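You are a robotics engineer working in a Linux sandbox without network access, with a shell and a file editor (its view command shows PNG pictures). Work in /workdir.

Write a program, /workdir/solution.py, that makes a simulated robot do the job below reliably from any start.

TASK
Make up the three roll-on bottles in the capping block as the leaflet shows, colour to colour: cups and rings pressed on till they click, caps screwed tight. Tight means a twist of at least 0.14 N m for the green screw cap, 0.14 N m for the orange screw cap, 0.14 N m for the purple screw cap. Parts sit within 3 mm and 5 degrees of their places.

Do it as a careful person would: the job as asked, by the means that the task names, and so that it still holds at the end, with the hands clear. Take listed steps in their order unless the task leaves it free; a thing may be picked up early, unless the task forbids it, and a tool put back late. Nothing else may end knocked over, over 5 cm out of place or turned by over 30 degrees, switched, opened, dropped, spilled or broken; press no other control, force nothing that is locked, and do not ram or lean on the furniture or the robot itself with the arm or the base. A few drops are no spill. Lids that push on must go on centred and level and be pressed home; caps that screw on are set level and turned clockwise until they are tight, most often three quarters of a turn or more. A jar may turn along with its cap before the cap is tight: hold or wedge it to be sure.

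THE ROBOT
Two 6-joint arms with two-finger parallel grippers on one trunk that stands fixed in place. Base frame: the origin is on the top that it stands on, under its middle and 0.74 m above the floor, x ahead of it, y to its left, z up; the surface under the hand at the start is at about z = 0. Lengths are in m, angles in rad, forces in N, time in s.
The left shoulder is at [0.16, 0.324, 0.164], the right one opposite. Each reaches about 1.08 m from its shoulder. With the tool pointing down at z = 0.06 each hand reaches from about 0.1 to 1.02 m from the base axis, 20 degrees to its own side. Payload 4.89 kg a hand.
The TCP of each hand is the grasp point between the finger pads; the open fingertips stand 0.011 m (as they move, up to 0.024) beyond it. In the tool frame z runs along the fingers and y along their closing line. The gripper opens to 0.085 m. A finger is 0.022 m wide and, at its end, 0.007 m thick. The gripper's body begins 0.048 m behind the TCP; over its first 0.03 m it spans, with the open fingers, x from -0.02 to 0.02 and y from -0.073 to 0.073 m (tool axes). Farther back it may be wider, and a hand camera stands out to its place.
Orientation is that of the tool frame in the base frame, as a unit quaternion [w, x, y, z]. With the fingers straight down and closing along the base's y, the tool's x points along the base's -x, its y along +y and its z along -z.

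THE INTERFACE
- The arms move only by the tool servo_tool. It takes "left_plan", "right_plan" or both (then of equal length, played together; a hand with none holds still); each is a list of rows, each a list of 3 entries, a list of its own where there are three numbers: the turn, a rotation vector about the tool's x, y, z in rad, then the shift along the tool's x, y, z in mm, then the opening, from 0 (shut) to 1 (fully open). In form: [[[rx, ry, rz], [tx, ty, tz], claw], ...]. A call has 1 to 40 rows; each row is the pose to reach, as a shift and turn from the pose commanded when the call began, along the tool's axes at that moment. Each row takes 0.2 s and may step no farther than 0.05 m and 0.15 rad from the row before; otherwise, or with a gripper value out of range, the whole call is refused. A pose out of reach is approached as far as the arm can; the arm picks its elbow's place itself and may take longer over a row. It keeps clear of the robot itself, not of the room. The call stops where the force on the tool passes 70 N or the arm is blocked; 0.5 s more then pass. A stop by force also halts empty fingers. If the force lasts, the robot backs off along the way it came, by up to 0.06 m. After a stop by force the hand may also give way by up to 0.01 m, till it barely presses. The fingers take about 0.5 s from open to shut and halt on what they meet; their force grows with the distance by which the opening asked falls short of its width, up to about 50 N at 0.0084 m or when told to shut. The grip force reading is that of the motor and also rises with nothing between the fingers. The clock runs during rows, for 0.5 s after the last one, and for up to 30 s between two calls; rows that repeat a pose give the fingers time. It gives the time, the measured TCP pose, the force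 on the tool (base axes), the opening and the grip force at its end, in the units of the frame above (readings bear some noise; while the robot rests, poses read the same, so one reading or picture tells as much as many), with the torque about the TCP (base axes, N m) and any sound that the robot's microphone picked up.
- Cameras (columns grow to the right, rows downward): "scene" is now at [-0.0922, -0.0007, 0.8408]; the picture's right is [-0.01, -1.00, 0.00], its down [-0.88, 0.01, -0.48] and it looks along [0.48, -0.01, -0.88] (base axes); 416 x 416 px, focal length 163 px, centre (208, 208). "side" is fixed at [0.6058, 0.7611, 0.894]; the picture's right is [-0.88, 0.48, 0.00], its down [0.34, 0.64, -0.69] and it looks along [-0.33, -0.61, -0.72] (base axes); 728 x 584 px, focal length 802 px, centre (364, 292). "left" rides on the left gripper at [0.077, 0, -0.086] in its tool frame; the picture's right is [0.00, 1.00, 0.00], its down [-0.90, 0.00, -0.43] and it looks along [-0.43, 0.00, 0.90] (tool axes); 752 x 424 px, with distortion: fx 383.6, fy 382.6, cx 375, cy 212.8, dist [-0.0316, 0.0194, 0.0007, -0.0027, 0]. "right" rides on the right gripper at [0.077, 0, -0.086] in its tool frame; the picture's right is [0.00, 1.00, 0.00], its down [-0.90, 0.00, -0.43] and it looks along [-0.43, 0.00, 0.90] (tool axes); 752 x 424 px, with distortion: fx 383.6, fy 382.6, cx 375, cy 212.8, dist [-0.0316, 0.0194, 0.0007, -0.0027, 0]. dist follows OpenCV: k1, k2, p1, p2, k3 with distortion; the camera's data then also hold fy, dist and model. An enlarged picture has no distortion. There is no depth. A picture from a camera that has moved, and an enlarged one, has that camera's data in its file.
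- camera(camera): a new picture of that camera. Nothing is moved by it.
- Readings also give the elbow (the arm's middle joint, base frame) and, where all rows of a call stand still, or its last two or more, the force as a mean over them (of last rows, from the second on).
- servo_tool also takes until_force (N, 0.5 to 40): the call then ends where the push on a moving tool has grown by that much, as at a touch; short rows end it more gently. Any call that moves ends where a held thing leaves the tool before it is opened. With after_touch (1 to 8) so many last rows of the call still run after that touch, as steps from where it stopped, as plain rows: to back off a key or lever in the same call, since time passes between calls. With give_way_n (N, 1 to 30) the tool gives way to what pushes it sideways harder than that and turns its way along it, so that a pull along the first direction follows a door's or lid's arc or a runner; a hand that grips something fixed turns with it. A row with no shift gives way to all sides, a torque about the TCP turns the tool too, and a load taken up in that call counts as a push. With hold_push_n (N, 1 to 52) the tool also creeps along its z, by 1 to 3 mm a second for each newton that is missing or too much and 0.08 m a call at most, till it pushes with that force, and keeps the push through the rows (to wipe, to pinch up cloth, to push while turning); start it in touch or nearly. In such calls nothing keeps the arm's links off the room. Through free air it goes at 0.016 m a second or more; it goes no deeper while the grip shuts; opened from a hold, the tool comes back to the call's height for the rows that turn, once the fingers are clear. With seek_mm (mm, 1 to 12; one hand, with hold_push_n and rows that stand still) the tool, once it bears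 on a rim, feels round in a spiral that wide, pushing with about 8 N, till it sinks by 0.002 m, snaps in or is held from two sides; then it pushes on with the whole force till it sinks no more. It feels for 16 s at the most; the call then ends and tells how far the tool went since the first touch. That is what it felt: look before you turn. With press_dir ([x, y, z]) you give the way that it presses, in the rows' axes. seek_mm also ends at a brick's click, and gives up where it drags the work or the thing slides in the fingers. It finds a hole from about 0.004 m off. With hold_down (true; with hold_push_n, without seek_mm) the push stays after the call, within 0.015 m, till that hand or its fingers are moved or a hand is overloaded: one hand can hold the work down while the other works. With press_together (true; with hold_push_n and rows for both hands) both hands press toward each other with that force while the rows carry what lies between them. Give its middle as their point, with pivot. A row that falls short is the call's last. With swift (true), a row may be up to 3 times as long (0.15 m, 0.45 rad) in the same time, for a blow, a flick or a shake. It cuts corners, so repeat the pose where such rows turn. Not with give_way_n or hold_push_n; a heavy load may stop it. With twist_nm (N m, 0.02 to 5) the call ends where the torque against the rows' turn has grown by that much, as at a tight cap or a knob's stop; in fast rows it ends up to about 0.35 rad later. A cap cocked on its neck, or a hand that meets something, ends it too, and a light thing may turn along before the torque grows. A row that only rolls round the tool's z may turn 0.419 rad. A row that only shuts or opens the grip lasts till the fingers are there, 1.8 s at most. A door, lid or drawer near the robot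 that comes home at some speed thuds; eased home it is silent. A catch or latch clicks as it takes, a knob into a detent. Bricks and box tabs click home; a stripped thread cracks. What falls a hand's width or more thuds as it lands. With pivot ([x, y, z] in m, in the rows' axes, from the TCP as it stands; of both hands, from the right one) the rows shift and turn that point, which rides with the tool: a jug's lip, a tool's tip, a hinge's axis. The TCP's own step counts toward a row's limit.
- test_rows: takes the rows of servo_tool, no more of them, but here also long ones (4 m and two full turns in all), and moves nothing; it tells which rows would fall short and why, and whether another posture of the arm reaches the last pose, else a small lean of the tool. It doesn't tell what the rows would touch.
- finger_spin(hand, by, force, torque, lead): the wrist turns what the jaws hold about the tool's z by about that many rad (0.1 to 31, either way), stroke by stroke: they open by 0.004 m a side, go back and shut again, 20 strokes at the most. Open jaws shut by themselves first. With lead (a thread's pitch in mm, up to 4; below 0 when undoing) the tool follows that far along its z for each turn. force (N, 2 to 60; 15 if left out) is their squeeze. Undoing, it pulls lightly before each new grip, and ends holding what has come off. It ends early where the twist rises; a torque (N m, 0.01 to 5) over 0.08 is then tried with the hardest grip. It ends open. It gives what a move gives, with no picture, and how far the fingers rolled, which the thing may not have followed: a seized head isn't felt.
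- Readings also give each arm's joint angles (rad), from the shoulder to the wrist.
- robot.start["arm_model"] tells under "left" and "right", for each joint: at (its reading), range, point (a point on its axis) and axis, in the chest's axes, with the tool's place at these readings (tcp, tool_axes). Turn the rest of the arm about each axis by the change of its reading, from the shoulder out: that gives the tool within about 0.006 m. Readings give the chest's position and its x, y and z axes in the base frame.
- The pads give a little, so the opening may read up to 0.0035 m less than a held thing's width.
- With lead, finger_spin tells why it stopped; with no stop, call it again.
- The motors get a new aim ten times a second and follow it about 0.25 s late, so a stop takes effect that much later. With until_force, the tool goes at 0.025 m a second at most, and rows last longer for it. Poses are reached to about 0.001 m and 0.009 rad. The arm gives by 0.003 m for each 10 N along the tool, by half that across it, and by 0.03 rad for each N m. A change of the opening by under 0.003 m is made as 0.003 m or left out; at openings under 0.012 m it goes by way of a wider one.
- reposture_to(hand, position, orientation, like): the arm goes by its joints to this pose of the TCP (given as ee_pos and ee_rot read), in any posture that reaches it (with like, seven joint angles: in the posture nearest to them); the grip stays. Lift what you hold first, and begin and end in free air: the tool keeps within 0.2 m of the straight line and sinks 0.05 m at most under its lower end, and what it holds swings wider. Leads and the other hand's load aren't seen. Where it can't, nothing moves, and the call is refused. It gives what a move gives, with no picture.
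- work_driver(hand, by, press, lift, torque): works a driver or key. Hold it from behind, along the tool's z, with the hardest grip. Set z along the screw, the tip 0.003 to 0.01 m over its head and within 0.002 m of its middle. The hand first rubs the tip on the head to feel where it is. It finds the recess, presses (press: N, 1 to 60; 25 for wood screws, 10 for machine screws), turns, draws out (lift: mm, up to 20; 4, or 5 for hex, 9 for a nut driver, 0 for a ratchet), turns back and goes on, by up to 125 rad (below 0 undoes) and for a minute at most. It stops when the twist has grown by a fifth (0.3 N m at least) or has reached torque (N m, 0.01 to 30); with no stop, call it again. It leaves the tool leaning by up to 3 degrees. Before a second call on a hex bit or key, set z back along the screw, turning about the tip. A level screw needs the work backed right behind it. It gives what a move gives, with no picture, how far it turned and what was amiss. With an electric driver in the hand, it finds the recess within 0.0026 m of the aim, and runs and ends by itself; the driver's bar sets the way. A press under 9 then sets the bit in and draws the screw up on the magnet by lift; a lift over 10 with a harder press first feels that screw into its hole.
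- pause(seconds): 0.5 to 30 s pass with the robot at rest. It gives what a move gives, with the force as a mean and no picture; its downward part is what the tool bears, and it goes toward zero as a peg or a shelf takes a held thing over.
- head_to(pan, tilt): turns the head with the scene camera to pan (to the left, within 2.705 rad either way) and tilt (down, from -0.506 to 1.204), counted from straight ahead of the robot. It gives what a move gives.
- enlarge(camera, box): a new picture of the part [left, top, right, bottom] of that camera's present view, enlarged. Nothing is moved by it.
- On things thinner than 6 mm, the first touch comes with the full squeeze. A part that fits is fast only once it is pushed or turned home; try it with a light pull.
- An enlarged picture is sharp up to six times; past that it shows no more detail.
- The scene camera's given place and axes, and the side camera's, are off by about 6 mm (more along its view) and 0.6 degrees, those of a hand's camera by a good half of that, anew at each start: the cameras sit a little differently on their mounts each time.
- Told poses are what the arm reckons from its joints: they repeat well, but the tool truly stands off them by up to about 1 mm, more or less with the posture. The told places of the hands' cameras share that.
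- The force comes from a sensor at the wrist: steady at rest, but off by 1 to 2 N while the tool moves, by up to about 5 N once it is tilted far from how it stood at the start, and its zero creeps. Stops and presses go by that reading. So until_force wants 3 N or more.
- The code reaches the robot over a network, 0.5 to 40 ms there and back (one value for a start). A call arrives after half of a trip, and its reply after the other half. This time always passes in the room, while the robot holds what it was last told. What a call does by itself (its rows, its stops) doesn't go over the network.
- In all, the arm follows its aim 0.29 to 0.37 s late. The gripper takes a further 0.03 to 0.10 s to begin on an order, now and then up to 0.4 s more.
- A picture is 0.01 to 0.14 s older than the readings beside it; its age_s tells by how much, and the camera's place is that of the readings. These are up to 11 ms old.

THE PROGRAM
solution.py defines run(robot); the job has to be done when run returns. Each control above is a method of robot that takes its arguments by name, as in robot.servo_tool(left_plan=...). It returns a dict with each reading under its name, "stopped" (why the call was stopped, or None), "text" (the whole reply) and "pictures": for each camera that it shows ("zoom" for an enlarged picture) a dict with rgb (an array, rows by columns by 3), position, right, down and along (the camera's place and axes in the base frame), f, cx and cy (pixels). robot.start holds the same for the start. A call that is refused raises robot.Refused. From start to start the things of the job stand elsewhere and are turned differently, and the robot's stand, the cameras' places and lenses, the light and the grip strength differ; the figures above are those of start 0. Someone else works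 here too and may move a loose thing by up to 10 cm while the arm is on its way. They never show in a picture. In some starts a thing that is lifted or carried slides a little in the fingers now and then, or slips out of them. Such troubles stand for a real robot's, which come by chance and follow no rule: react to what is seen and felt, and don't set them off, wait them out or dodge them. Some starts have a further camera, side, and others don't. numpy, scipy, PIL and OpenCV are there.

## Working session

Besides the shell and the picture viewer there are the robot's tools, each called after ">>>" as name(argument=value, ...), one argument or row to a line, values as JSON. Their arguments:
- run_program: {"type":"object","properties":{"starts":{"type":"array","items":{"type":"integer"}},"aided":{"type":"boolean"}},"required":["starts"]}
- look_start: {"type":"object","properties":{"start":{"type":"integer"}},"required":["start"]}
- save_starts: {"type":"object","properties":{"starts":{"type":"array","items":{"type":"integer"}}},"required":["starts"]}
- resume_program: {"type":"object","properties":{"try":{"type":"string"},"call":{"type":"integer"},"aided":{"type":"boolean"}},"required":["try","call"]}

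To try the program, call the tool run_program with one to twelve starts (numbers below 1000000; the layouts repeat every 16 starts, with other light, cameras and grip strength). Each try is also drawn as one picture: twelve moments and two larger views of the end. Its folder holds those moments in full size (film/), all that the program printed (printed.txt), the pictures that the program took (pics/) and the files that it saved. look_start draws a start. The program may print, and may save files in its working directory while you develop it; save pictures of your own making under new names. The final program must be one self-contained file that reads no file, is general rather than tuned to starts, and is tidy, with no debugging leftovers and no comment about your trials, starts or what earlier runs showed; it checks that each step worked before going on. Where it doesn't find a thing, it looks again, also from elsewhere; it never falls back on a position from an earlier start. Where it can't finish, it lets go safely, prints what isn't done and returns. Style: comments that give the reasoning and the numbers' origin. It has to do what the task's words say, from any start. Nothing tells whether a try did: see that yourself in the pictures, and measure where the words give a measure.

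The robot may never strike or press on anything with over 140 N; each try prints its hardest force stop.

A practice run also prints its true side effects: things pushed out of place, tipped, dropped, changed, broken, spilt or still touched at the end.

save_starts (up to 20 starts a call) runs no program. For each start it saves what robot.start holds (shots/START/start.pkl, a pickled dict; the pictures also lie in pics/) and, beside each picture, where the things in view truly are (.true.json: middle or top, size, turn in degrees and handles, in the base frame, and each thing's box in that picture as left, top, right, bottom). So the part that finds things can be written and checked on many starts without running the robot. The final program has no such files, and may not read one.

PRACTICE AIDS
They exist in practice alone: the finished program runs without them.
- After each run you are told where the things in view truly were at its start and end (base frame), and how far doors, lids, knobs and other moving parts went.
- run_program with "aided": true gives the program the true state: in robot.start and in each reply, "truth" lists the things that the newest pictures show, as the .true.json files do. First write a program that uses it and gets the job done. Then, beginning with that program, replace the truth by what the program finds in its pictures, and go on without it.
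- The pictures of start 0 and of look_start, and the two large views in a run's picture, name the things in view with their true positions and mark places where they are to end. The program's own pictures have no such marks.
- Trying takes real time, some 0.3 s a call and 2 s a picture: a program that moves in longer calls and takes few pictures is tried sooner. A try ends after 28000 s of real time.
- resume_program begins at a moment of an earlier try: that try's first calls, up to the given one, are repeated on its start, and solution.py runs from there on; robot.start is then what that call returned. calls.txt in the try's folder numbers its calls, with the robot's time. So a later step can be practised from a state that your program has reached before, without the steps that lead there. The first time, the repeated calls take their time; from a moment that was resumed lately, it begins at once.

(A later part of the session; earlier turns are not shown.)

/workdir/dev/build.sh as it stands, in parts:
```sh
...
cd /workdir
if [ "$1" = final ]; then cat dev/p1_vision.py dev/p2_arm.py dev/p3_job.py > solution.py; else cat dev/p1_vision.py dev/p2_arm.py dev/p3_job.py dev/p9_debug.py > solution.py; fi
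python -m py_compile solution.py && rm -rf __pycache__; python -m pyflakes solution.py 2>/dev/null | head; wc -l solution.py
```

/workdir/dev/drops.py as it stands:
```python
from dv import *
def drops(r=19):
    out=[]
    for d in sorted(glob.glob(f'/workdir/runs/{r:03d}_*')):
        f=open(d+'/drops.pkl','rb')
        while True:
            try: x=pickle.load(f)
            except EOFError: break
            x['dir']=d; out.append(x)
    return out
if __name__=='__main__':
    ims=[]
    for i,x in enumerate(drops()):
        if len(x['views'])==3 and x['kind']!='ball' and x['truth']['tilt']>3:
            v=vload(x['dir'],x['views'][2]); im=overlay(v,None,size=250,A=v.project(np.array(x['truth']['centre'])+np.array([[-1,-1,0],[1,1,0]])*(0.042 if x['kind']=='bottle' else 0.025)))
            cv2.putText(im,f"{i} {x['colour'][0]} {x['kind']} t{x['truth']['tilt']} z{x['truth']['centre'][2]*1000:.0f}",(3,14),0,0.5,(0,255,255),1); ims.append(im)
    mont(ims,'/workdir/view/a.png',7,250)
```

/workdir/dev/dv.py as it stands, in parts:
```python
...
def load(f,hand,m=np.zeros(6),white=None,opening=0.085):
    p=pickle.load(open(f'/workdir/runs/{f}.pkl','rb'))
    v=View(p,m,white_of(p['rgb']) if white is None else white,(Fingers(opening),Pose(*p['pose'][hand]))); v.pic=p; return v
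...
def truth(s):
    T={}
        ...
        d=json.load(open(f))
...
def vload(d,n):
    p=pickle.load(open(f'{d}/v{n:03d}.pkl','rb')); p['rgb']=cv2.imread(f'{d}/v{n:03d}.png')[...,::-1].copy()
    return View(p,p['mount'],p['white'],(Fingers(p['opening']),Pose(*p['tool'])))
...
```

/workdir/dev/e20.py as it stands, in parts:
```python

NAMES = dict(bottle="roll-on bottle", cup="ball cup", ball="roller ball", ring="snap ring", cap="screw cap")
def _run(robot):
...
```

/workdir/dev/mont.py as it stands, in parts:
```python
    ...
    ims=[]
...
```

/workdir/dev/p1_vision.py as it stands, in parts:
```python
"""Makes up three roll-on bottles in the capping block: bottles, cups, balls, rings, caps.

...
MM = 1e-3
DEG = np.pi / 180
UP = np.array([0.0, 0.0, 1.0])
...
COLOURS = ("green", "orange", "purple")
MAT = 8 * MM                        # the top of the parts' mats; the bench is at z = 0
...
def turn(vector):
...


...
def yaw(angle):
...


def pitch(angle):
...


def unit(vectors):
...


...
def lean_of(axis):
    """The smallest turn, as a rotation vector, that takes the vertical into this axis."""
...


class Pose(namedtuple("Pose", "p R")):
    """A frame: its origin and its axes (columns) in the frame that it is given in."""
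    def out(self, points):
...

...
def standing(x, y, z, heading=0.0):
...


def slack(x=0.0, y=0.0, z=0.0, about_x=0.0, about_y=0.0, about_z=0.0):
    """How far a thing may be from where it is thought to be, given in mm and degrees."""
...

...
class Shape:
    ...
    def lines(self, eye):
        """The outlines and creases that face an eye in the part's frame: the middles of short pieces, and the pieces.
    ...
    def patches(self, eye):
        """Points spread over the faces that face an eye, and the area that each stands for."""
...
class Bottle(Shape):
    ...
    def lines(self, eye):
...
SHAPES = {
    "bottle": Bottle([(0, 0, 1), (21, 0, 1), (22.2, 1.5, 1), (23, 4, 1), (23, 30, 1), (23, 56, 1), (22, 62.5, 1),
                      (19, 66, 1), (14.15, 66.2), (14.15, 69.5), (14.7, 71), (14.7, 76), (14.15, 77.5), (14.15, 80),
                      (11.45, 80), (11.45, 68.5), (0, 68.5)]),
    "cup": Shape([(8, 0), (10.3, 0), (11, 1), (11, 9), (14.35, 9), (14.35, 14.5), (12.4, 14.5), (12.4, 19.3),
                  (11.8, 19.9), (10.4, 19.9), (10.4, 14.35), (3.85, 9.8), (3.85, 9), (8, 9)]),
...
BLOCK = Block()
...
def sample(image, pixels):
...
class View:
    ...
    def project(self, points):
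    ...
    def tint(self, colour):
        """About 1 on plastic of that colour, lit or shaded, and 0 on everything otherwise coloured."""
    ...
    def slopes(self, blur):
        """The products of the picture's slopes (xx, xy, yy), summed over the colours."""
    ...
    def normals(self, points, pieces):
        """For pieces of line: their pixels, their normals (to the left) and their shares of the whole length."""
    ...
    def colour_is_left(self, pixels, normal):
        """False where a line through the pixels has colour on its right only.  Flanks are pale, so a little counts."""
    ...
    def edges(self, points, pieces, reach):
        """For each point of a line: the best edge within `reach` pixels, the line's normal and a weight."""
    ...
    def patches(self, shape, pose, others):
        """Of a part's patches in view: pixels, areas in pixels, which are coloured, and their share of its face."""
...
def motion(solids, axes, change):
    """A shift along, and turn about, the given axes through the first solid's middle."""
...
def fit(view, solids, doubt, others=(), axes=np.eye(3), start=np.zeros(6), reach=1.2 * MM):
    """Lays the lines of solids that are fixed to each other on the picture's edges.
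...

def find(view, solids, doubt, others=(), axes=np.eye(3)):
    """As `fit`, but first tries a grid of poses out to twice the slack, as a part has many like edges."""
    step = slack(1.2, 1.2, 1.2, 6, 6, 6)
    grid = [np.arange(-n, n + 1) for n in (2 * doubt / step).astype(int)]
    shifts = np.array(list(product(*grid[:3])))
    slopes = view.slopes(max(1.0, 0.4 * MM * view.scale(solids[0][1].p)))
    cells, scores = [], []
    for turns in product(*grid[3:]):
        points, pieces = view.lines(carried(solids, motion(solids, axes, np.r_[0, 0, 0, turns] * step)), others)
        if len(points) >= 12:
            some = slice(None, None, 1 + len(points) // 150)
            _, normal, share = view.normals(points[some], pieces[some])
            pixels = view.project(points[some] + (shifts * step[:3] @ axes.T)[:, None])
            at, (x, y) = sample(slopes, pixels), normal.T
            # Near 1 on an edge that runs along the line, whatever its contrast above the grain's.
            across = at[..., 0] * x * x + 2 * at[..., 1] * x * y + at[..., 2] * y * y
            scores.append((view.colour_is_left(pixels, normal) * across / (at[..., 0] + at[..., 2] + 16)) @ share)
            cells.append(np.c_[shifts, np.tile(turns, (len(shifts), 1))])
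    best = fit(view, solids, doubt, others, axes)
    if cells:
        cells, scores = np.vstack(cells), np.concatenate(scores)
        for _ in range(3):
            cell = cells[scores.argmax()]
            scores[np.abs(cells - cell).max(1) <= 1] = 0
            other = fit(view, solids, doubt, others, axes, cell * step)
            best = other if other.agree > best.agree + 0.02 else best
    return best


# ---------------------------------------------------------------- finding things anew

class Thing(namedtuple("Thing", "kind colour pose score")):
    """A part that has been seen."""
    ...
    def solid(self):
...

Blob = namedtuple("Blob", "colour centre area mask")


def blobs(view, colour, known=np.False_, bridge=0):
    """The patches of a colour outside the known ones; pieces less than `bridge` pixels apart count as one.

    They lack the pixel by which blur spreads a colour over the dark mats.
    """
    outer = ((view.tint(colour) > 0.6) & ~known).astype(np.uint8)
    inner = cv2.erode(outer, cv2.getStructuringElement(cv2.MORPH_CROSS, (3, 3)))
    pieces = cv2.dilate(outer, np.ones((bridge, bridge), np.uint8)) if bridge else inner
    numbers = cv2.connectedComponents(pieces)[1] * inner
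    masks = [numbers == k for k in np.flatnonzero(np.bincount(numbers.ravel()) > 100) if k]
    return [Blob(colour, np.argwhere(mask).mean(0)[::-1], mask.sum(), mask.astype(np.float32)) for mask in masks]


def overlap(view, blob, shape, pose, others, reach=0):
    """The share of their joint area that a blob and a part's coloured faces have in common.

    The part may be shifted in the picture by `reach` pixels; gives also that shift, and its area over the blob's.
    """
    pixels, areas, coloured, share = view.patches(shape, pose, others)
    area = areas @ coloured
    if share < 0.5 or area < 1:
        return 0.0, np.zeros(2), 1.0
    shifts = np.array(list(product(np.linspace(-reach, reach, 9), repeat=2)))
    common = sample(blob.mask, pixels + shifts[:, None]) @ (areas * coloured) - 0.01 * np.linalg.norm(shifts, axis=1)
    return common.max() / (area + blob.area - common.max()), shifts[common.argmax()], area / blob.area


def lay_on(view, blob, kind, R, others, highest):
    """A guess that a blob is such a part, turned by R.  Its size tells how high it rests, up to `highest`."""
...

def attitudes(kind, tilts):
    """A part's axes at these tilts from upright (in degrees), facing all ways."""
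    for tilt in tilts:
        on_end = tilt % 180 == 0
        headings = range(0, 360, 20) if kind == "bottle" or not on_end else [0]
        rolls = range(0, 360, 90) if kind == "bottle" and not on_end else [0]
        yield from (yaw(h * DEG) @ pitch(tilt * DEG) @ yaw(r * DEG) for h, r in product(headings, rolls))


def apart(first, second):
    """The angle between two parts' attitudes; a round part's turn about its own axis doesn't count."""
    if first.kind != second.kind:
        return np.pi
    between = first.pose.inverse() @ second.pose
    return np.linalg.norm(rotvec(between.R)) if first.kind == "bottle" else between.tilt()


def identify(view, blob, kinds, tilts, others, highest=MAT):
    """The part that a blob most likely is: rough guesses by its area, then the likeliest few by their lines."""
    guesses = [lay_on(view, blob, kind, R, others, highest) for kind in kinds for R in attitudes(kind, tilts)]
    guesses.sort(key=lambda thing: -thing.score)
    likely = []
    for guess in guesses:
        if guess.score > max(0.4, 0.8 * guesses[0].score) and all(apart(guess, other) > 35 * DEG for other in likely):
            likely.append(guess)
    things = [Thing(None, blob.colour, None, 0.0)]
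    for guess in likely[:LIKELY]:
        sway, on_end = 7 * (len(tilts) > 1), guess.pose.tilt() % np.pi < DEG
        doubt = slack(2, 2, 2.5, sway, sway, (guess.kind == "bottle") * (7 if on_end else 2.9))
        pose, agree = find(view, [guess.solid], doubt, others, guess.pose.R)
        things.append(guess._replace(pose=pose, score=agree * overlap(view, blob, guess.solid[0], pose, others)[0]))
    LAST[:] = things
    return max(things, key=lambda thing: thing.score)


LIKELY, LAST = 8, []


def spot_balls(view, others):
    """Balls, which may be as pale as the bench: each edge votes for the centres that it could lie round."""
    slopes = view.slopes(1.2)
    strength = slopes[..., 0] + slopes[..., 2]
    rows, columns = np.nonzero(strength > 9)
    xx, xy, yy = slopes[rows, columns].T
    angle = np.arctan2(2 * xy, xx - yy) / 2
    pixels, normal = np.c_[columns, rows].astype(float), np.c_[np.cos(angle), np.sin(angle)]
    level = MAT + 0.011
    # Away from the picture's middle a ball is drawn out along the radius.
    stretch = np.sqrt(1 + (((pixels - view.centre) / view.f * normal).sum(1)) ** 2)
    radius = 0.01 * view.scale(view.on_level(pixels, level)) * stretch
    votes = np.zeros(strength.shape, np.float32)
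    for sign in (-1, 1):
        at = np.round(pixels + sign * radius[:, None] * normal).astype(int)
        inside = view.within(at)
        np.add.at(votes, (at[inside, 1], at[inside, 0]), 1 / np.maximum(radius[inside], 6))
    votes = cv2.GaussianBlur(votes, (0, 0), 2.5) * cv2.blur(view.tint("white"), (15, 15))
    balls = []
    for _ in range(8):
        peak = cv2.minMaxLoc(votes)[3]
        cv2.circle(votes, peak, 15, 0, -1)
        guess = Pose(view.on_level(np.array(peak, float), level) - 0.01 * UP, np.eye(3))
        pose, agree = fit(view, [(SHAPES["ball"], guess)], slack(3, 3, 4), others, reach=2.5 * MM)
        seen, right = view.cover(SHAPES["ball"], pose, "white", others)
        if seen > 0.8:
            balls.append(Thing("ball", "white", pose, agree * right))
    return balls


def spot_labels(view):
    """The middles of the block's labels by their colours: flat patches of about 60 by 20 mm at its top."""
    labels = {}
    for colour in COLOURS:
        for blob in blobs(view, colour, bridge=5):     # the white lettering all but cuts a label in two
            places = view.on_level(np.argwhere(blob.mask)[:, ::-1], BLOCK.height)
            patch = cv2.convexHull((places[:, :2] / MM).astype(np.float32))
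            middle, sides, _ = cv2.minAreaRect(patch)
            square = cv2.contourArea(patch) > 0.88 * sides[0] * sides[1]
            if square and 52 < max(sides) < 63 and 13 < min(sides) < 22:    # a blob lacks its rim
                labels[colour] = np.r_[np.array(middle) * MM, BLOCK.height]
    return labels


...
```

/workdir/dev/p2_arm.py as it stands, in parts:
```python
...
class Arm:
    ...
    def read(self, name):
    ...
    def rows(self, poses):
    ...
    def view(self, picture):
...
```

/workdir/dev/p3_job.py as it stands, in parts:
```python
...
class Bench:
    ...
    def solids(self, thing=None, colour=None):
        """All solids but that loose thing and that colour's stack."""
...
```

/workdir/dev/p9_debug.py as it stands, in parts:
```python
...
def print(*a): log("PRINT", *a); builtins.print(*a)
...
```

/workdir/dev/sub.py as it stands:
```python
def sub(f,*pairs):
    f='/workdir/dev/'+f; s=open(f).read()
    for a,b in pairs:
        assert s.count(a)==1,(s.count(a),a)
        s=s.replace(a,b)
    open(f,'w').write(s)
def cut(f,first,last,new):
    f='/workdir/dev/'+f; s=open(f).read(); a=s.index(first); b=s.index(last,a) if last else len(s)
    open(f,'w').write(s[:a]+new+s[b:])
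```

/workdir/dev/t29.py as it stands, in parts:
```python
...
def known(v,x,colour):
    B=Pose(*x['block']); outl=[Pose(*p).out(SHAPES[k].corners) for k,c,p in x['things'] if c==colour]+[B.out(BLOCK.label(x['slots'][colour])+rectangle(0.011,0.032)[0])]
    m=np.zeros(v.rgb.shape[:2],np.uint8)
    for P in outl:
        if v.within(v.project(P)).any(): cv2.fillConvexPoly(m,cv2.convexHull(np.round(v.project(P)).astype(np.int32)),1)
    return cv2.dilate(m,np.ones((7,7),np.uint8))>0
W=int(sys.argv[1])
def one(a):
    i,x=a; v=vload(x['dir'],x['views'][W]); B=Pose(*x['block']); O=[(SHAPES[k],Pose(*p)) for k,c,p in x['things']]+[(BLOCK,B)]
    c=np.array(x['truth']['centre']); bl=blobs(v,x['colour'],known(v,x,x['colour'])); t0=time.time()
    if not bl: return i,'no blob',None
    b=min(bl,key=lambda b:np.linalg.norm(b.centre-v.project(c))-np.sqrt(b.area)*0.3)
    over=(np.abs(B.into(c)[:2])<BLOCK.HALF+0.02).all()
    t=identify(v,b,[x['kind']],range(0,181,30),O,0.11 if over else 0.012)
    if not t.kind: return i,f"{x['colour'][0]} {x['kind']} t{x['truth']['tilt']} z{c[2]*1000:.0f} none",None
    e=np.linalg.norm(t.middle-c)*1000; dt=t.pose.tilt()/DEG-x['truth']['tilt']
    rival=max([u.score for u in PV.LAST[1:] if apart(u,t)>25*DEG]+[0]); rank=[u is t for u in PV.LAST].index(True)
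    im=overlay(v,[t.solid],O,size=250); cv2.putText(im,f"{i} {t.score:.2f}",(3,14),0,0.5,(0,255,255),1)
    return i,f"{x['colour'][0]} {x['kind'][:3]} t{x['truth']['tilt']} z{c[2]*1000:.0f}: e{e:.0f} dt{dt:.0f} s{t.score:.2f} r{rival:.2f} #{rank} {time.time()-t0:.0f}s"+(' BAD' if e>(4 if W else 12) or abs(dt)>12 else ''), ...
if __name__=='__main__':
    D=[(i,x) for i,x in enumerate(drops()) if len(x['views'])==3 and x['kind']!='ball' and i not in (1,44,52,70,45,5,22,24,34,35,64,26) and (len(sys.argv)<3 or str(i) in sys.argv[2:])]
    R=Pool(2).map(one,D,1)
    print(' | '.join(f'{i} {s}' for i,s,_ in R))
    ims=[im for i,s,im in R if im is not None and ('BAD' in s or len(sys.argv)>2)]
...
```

```bash
cd /workdir/dev && python - <<'E'
from sub import *
cut('p1_vision.py','def find(view','# ---------------------------------------------------------------- finding things anew','''def find(view, solids, doubt, others=(), axes=np.eye(3)):
    """As `fit`, but also from the best poses of a grid out to twice the slack, as a part has many like edges."""
    best = fit(view, solids, doubt, others, axes)
    points, pieces = view.lines(solids, others)
    if len(points) < 12:
        return best
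    some = slice(None, None, 1 + len(points) // 120)
    pixels, normal, share = view.normals(points[some], pieces[some])
    flows = np.array([view.project(motion(solids, axes, 1e-4 * e).out(points[some])) - pixels for e in np.eye(6)]) / 1e-4
    # A step of the grid moves the lines sideways by 0.9 mm; the edges are blurred to meet them.
    scale = view.scale(solids[0][1].p)
    step = 0.9 * MM * scale / np.sqrt((flows * normal).sum(2) ** 2 @ share + 1e-6)
    cells = np.array(list(product(*(range(-n, n + 1) for n in (2 * doubt / step).astype(int)))))
    slopes, (x, y), scores = view.slopes(max(1.0, 0.4 * MM * scale)), normal.T, []
    for some_cells in np.array_split(cells, 1 + len(cells) // 2000):
        moved = pixels + np.tensordot(some_cells * step, flows, 1)
        xx, xy, yy = np.moveaxis(sample(slopes, moved), -1, 0)
        # Near 1 on an edge that runs along the line, whatever its contrast above the grain's.
        across = (xx * x * x + 2 * xy * x * y + yy * y * y) / (xx + yy + 16)
        scores.append(view.colour_is_left(moved, normal) * across @ share)
    scores = np.concatenate(scores)
    for _ in range(min(3, len(cells) - 1)):
        cell = cells[scores.argmax()]
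        scores[np.abs(cells - cell).max(1) <= 1] = 0
        other = fit(view, solids, doubt, others, axes, cell * step)
        best = other if other.agree > best.agree + 0.03 else best
    return best


''')
cut('p1_vision.py','def identify(','def spot_balls(','''def identify(view, blob, kinds, tilts, others, highest=MAT):
    """The part that a blob most likely is: rough guesses by its area, then the likeliest by their lines."""
    guesses = []
    for kind, tilt in product(kinds, tilts):
        turned = [lay_on(view, blob, kind, R, others, highest) for R in attitudes(kind, tilt)]
        # A part's two ends fill much the same area, so the best guess that faces elsewhere is kept too.
        for _ in range(2):
            if turned:
                guesses.append(max(turned, key=lambda thing: thing.score))
                turned = [thing for thing in turned if apart(thing, guesses[-1]) > 50 * DEG]
    least = max(0.4, 0.7 * max(guess.score for guess in guesses))
    things = [Thing(None, blob.colour, None, 0.0)]
    for guess in guesses:
        if guess.score >= least:
            sight = turn(lean_of(unit(view.eye - guess.middle)))
            if guess.pose.tilt() % np.pi < DEG:
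                doubt, axes = slack(2, 2, 3, about_z=7 * (guess.kind == "bottle")), np.eye(3)
            else:
                doubt, axes = slack(1.5, 1.5, 6, 8, 8, 6), sight
            pose, agree = find(view, [guess.solid], doubt, others, axes)
            iou = overlap(view, blob, guess.solid[0], pose, others)[0]
            P, T = view.lines([(guess.solid[0], pose)], others)
            things.append(guess._replace(pose=pose, score=agree * iou))
            LAST.append((things[-1]._asdict() | dict(pose=tuple(pose)), guess.score, guess.pose.tilt(), agree, iou, np.linalg.norm(view.project(P + T) - view.project(P), axis=1).sum() / np.sqrt(4 * np.pi * blob.area)))
    return max(things, key=lambda thing: thing.score)


LAST = []


''')
cut('p1_vision.py','def attitudes(','def apart(','''def attitudes(kind, tilt):
    """A part's axes at that tilt from upright (in degrees), facing all ways."""
    on_end = tilt % 180 == 0
    headings = range(0, 360, 20) if kind == "bottle" or not on_end else [0]
    rolls = range(0, 360, 90) if kind == "bottle" and not on_end else [0]
    return [yaw(heading * DEG) @ pitch(tilt * DEG) @ yaw(roll * DEG) for heading, roll in product(headings, rolls)]


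''')
sub('p1_vision.py',
('''    if first.kind != second.kind:
        return np.pi
''',''),
('"colour centre area mask"','"colour centre area mask known"'),
('mask.sum(), mask.astype(np.float32)) for mask in masks]','mask.sum(), mask.astype(np.float32), known) for mask in masks]'),
('''def blobs(view, colour, known=np.False_, bridge=0):''','''def blobs(view, colour, known, bridge=0):'''),
('(view.tint(colour) > 0.6) & ~known)','(view.tint(colour) > 0.6) & (known == 0))'),
('blobs(view, colour, bridge=5)','blobs(view, colour, 0, bridge=5)'),
('''    area = areas @ coloured
    if share < 0.5 or area < 1:
        return 0.0, np.zeros(2), 1.0
''','''    if share < 0.5:
        return 0.0, np.zeros(2), 1.0
    areas = areas * coloured * (sample(blob.known, pixels) == 0)
    area = max(areas.sum(), 1.0)
'''),
('@ (areas * coloured) - 0.01','@ areas - 0.01'),
)
E
python - <<'E'
s=open('/workdir/dev/t29.py').read()
s=s.replace("np.ones((7,7),np.uint8))>0","np.ones((7,7),np.uint8))")
s=s.replace("    t=identify(","    PV.LAST.clear(); t=identify(").replace("    if not t.kind:","    pickle.dump(PV.LAST,open(f'/tmp/cand{W}_{i}.pkl','wb'))\n    if not t.kind:")
s=s.replace("    rival=max([u.score for u in PV.LAST[1:] if apart(u,t)>25*DEG]+[0]); rank=[u is t for u in PV.LAST].index(True)\n","").replace(" r{rival:.2f} #{rank}","")
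s=s.replace("(1,44,52,70,45,5,22,24,34,35,64,26)","(1,44,52,22,24,34,35,64,26)").replace("for i,s,_ in R))","for i,s,_ in R if 'BAD' in s or 'no' in s))")
open('/workdir/dev/t29.py','w').write(s)
E
cat > t31.py <<'E'
from drops import *
D=drops(); W=sys.argv[1]; rows={}
for f in glob.glob(f'/tmp/cand{W}_*.pkl'):
    i=int(f.split('_')[1][:-4]); x=D[i]; c=np.array(x['truth']['centre']); L=[]
    for t,g,gt,a,iou,ln in pickle.load(open(f,'rb')):
        t=Thing(t['kind'],t['colour'],Pose(*t['pose']),0); L.append((a,iou,ln,gt/DEG,np.linalg.norm(t.middle-c)*1000,abs(t.pose.tilt()/DEG-x['truth']['tilt'])))
    if L: rows[i]=np.array(L)
lim=8 if W=='2' else 15
ok=lambda r:(r[:,4]<lim)&(r[:,5]<14)
print(len(rows),'no true candidate',[i for i in sorted(rows) if not ok(rows[i]).any()])
for name in ['a*u','(a-.3)*l*u','(a-.4)*l*u','(a-.3)*l*u*u','(a-.3)*l*u**3','a*u*l**.5','a*u*l**.3','a*u*u*l**.5','a*u*l**.5*(1+.1*(g%90<1))','a*u*u*l**.4*(1+.1*(g%90<1))']:
    bad=[];m=[];tr=[]
    for i,r in sorted(rows.items()):
        if not ok(r).any(): continue
        a,u,l,g=r[:,:4].T; s=eval(name); o=ok(r)
        if not o[s.argmax()]: bad.append(i)
        m.append(s[o].max()/max(s[~o].max() if (~o).any() else 0,1e-3)); tr.append(s[o].max())
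    print(name,bad,np.sort(m)[:8],np.percentile(tr,[0,10,50]))
E
rm -f /tmp/cand*; time python t29.py 2; python t31.py 2
```

```text
5 g cap t175 z115: e27 dt-150 s0.53 10s BAD | 25 g cap t0 z58: e6 dt0 s0.58 7s BAD | 33 g cup t0 z46: e1 dt21 s0.38 11s BAD | 45 o rin t0 z100: e83 dt107 s0.18 2s BAD | 48 p cap t81 z24: e1 dt-16 s0.64 6s BAD | 53 o cup t180 z46: e2 dt-25 s0.38 11s BAD | 56 o cap t70 z87: e12 dt0 s0.53 7s BAD | 70 g cup t106 z103 none
40 no true candidate [5, 33, 45, 53, 56]
a*u [48] [0.9  1.01 1.02 1.05 1.05 1.15 1.25 1.27] [0.38 0.57 0.69]
(a-.3)*l*u [48] [0.9  1.14 1.28 1.29 1.39 1.79 1.82 1.83] [0.25 0.46 1.19]
(a-.4)*l*u [48, 71] [-62.42   0.82   1.39   1.41   1.53   2.08   2.12   2.15] [-0.06  0.33  0.94]
(a-.3)*l*u*u [48] [0.89 1.16 1.19 1.27 1.47 1.74 1.79 1.96] [0.2  0.45 0.98]
(a-.3)*l*u**3 [48] [0.88 1.1  1.17 1.25 1.5  1.55 1.56 2.09] [0.16 0.41 0.94]
a*u*l**.5 [48] [0.95 1.08 1.11 1.15 1.21 1.24 1.29 1.44] [0.5  0.77 1.11]
a*u*l**.3 [48] [0.93 1.05 1.09 1.15 1.25 1.28 1.36 1.43] [0.53 0.7  0.92]
a*u*u*l**.5 [48] [0.94 1.02 1.08 1.09 1.09 1.14 1.31 1.45] [0.39 0.66 1.02]
a*u*l**.5*(1+.1*(g%90<1)) [48] [0.95 1.   1.15 1.17 1.22 1.24 1.42 1.46] [0.55 0.79 1.12]
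a*u*u*l**.4*(1+.1*(g%90<1)) [48, 71] [0.93 1.   1.11 1.14 1.14 1.19 1.31 1.5 ] [0.44 0.67 0.97]
real	3m54.639s
user	7m38.609s
sys	0m3.543s
```

```bash
cd /workdir/dev && python - <<'E'
from sub import *
sub('p1_vision.py',
("slack(2, 2, 3, about_z=7","slack(3, 3, 5, about_z=7"))
E
sed -i 's/(1,44,52,22,24,34,35,64,26)/(1,44,52,22,24,34,35,64,26,5,45,70)/' t29.py
cat > t32.py <<'E'
# survey identification on logged lookout views
from dv import *
import p1_vision as PV, re
from multiprocessing import Pool
N=dict(bottle="roll-on bottle", cup="ball cup", ring="snap ring", cap="screw cap")
def one(d):
    s=int(d.split('start')[1]); T=truth(s); out=[]
    B=[t for t in T if t['name']=='capping block'][0]['centre']; B=standing(B[0],B[1],0)
    ns=[int(f[-7:-4]) for f in sorted(glob.glob(d+'/v0[2-4]*.pkl'))]
    ns=[n for n in ns if abs(pickle.load(open(f'{d}/v{n:03d}.pkl','rb'))['tool'][0][2]-0.29)<0.005][:3]
    for n in ns:
        v=vload(d,n)
        for c in COLOURS:
            for b in blobs(v,c,np.zeros(v.rgb.shape[:2],np.uint8)):
                PV.LAST.clear(); identify(v,b,list(N),[0],[(BLOCK,B)])
                near=[k for k in N for t in T if t['name']==f'{c} {N[k]}' and np.linalg.norm(v.project(np.array(t['centre']))-b.centre)<22]
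                tc=[np.array(t['centre']) for t in T if near and t['name']==f'{c} {N[near[0]]}']
                out.append((d[-7:],n,c,near[0] if near else None,[(t['kind'],a,u,l,v.patches(SHAPES[t['kind']],Pose(*t['pose']),[])[3],(Pose(*t['pose']).out(UP*SHAPES[t['kind']].height/2)-tc[0])*1000 if tc else None) for t,g,gt,a,u,l in PV.LAST]))
    return out
if __name__=='__main__':
    if len(sys.argv)>1: pickle.dump(sum(Pool(2).map(one,sorted(glob.glob('/workdir/runs/01[689]_start*')),1),[]),open('/tmp/t32.pkl','wb'))
    R=pickle.load(open('/tmp/t32.pkl','rb'))
    for name in ['a*u','a*u*l**.5','a*u*l**.5*(sh>.9)','a*u*l**.3*(sh>.9)','a*u*(sh>.9)']:
        tr={k:[] for k in N}; wrong=[]; false=[]; E=[]
        for d,n,c,k,L in R:
            sc=[eval(name) for _,a,u,l,sh,e in L]
            if not sc or max(sc)==0:
                if k: tr[k].append(0)
                continue
            b=L[int(np.argmax(sc))]
            if k is None: false.append(max(sc))
            elif b[0]==k: tr[k].append(max(sc)); E.append(b[5])
            else: wrong.append(f'{d}/{n} {c[0]}{k}>{b[0]} {max(sc):.2f}')
        print(name,{k:(int((np.array(v)==0).sum()),np.percentile([x for x in v if x],[0,10,50])) for k,v in tr.items()},'false',np.sort(false)[::-1][:5],'wrong',wrong[:6],'err',np.abs(E).max(0),np.mean(E,0))
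E
time python t32.py 1; rm -f /tmp/cand*; python t29.py 0; python t31.py 0 | sed -n '1,2p;7p'
```

```text
2 p cup t0 z18: e17 dt180 s0.61 10s BAD | 6 o cap t90 z18: e3 dt-52 s0.86 6s BAD | 13 p cap t180 z30: e4 dt-180 s0.90 5s BAD | 17 g bot t91 z52: e14 dt61 s0.46 21s BAD | 21 o cup t0 z18: e4 dt172 s0.63 8s BAD | 23 o rin t0 z14: e1 dt135 s0.48 4s BAD | 25 g cap t0 z58: e29 dt27 s0.83 3s BAD | 30 g bot t90 z25: e4 dt30 s0.35 18s BAD | 32 p bot t66 z56: e17 dt13 s0.72 26s BAD | 33 g cup t0 z46: e7 dt136 s0.49 8s BAD | 39 p cap t180 z22: e9 dt-126 s0.74 7s BAD | 46 p rin t0 z14: e2 dt168 s0.50 5s BAD | 48 p cap t81 z24: e2 dt-13 s0.92 7s BAD | 53 o cup t180 z46: e10 dt-140 s0.37 5s BAD | 54 o rin t0 z6: e4 dt176 s0.48 6s BAD | 57 p cap t90 z26: e5 dt-54 s0.98 6s BAD | 63 g cup t0 z18: e5 dt171 s0.48 10s BAD | 71 o cup t14 z20: e3 dt126 s0.61 10s BAD | 73 p rin t0 z6: e1 dt168 s0.53 5s BAD | 74 o cap t90 z54: e16 dt-16 s0.91 7s BAD | 75 p cap t90 z89: e5 dt-37 s0.85 7s BAD
38 no true candidate [25, 30, 33, 53]
a*u [2, 6, 13, 17, 21, 23, 32, 39, 46, 54, 57, 63, 71, 73, 74, 75] [0.58 0.66 0.66 0.68 0.74 0.76 0.79 0.88] [0.33 0.35 0.64]
a*u*l**.5 [0, 6, 21, 23, 32, 39, 46, 54, 57, 63, 65, 73, 75] [0.58 0.62 0.69 0.7  0.71 0.84 0.88 0.91] [0.56 0.67 1.01]multiprocessing.pool.RemoteTraceback: 
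"""
Traceback (most recent call last):
  File "/workdir/dev/t32.py", line 8, in one
    B=[t for t in T if t['name']=='capping block'][0]['centre']; B=standing(B[0],B[1],0)
      ~~~~~~~~~~~~~~~~~~~~~~~~~~~~~~~~~~~~~~~~~~~~^^^
IndexError: list index out of range
"""

The above exception was the direct cause of the following exception:

Traceback (most recent call last):
  File "/workdir/dev/t32.py", line 21, in <module>
    if len(sys.argv)>1: pickle.dump(sum(Pool(2).map(one,sorted(glob.glob('/workdir/runs/01[689]_start*')),1),[]),open('/tmp/t32.pkl','wb'))
                                        ~~~~~~~~~~~^^^^^^^^^^^^^^^^^^^^^^^^^^^^^^^^^^^^^^^^^^^^^^^^^^^^^^^^^
IndexError: list index out of range

real	0m38.337s
user	1m4.503s
sys	0m0.754s
```

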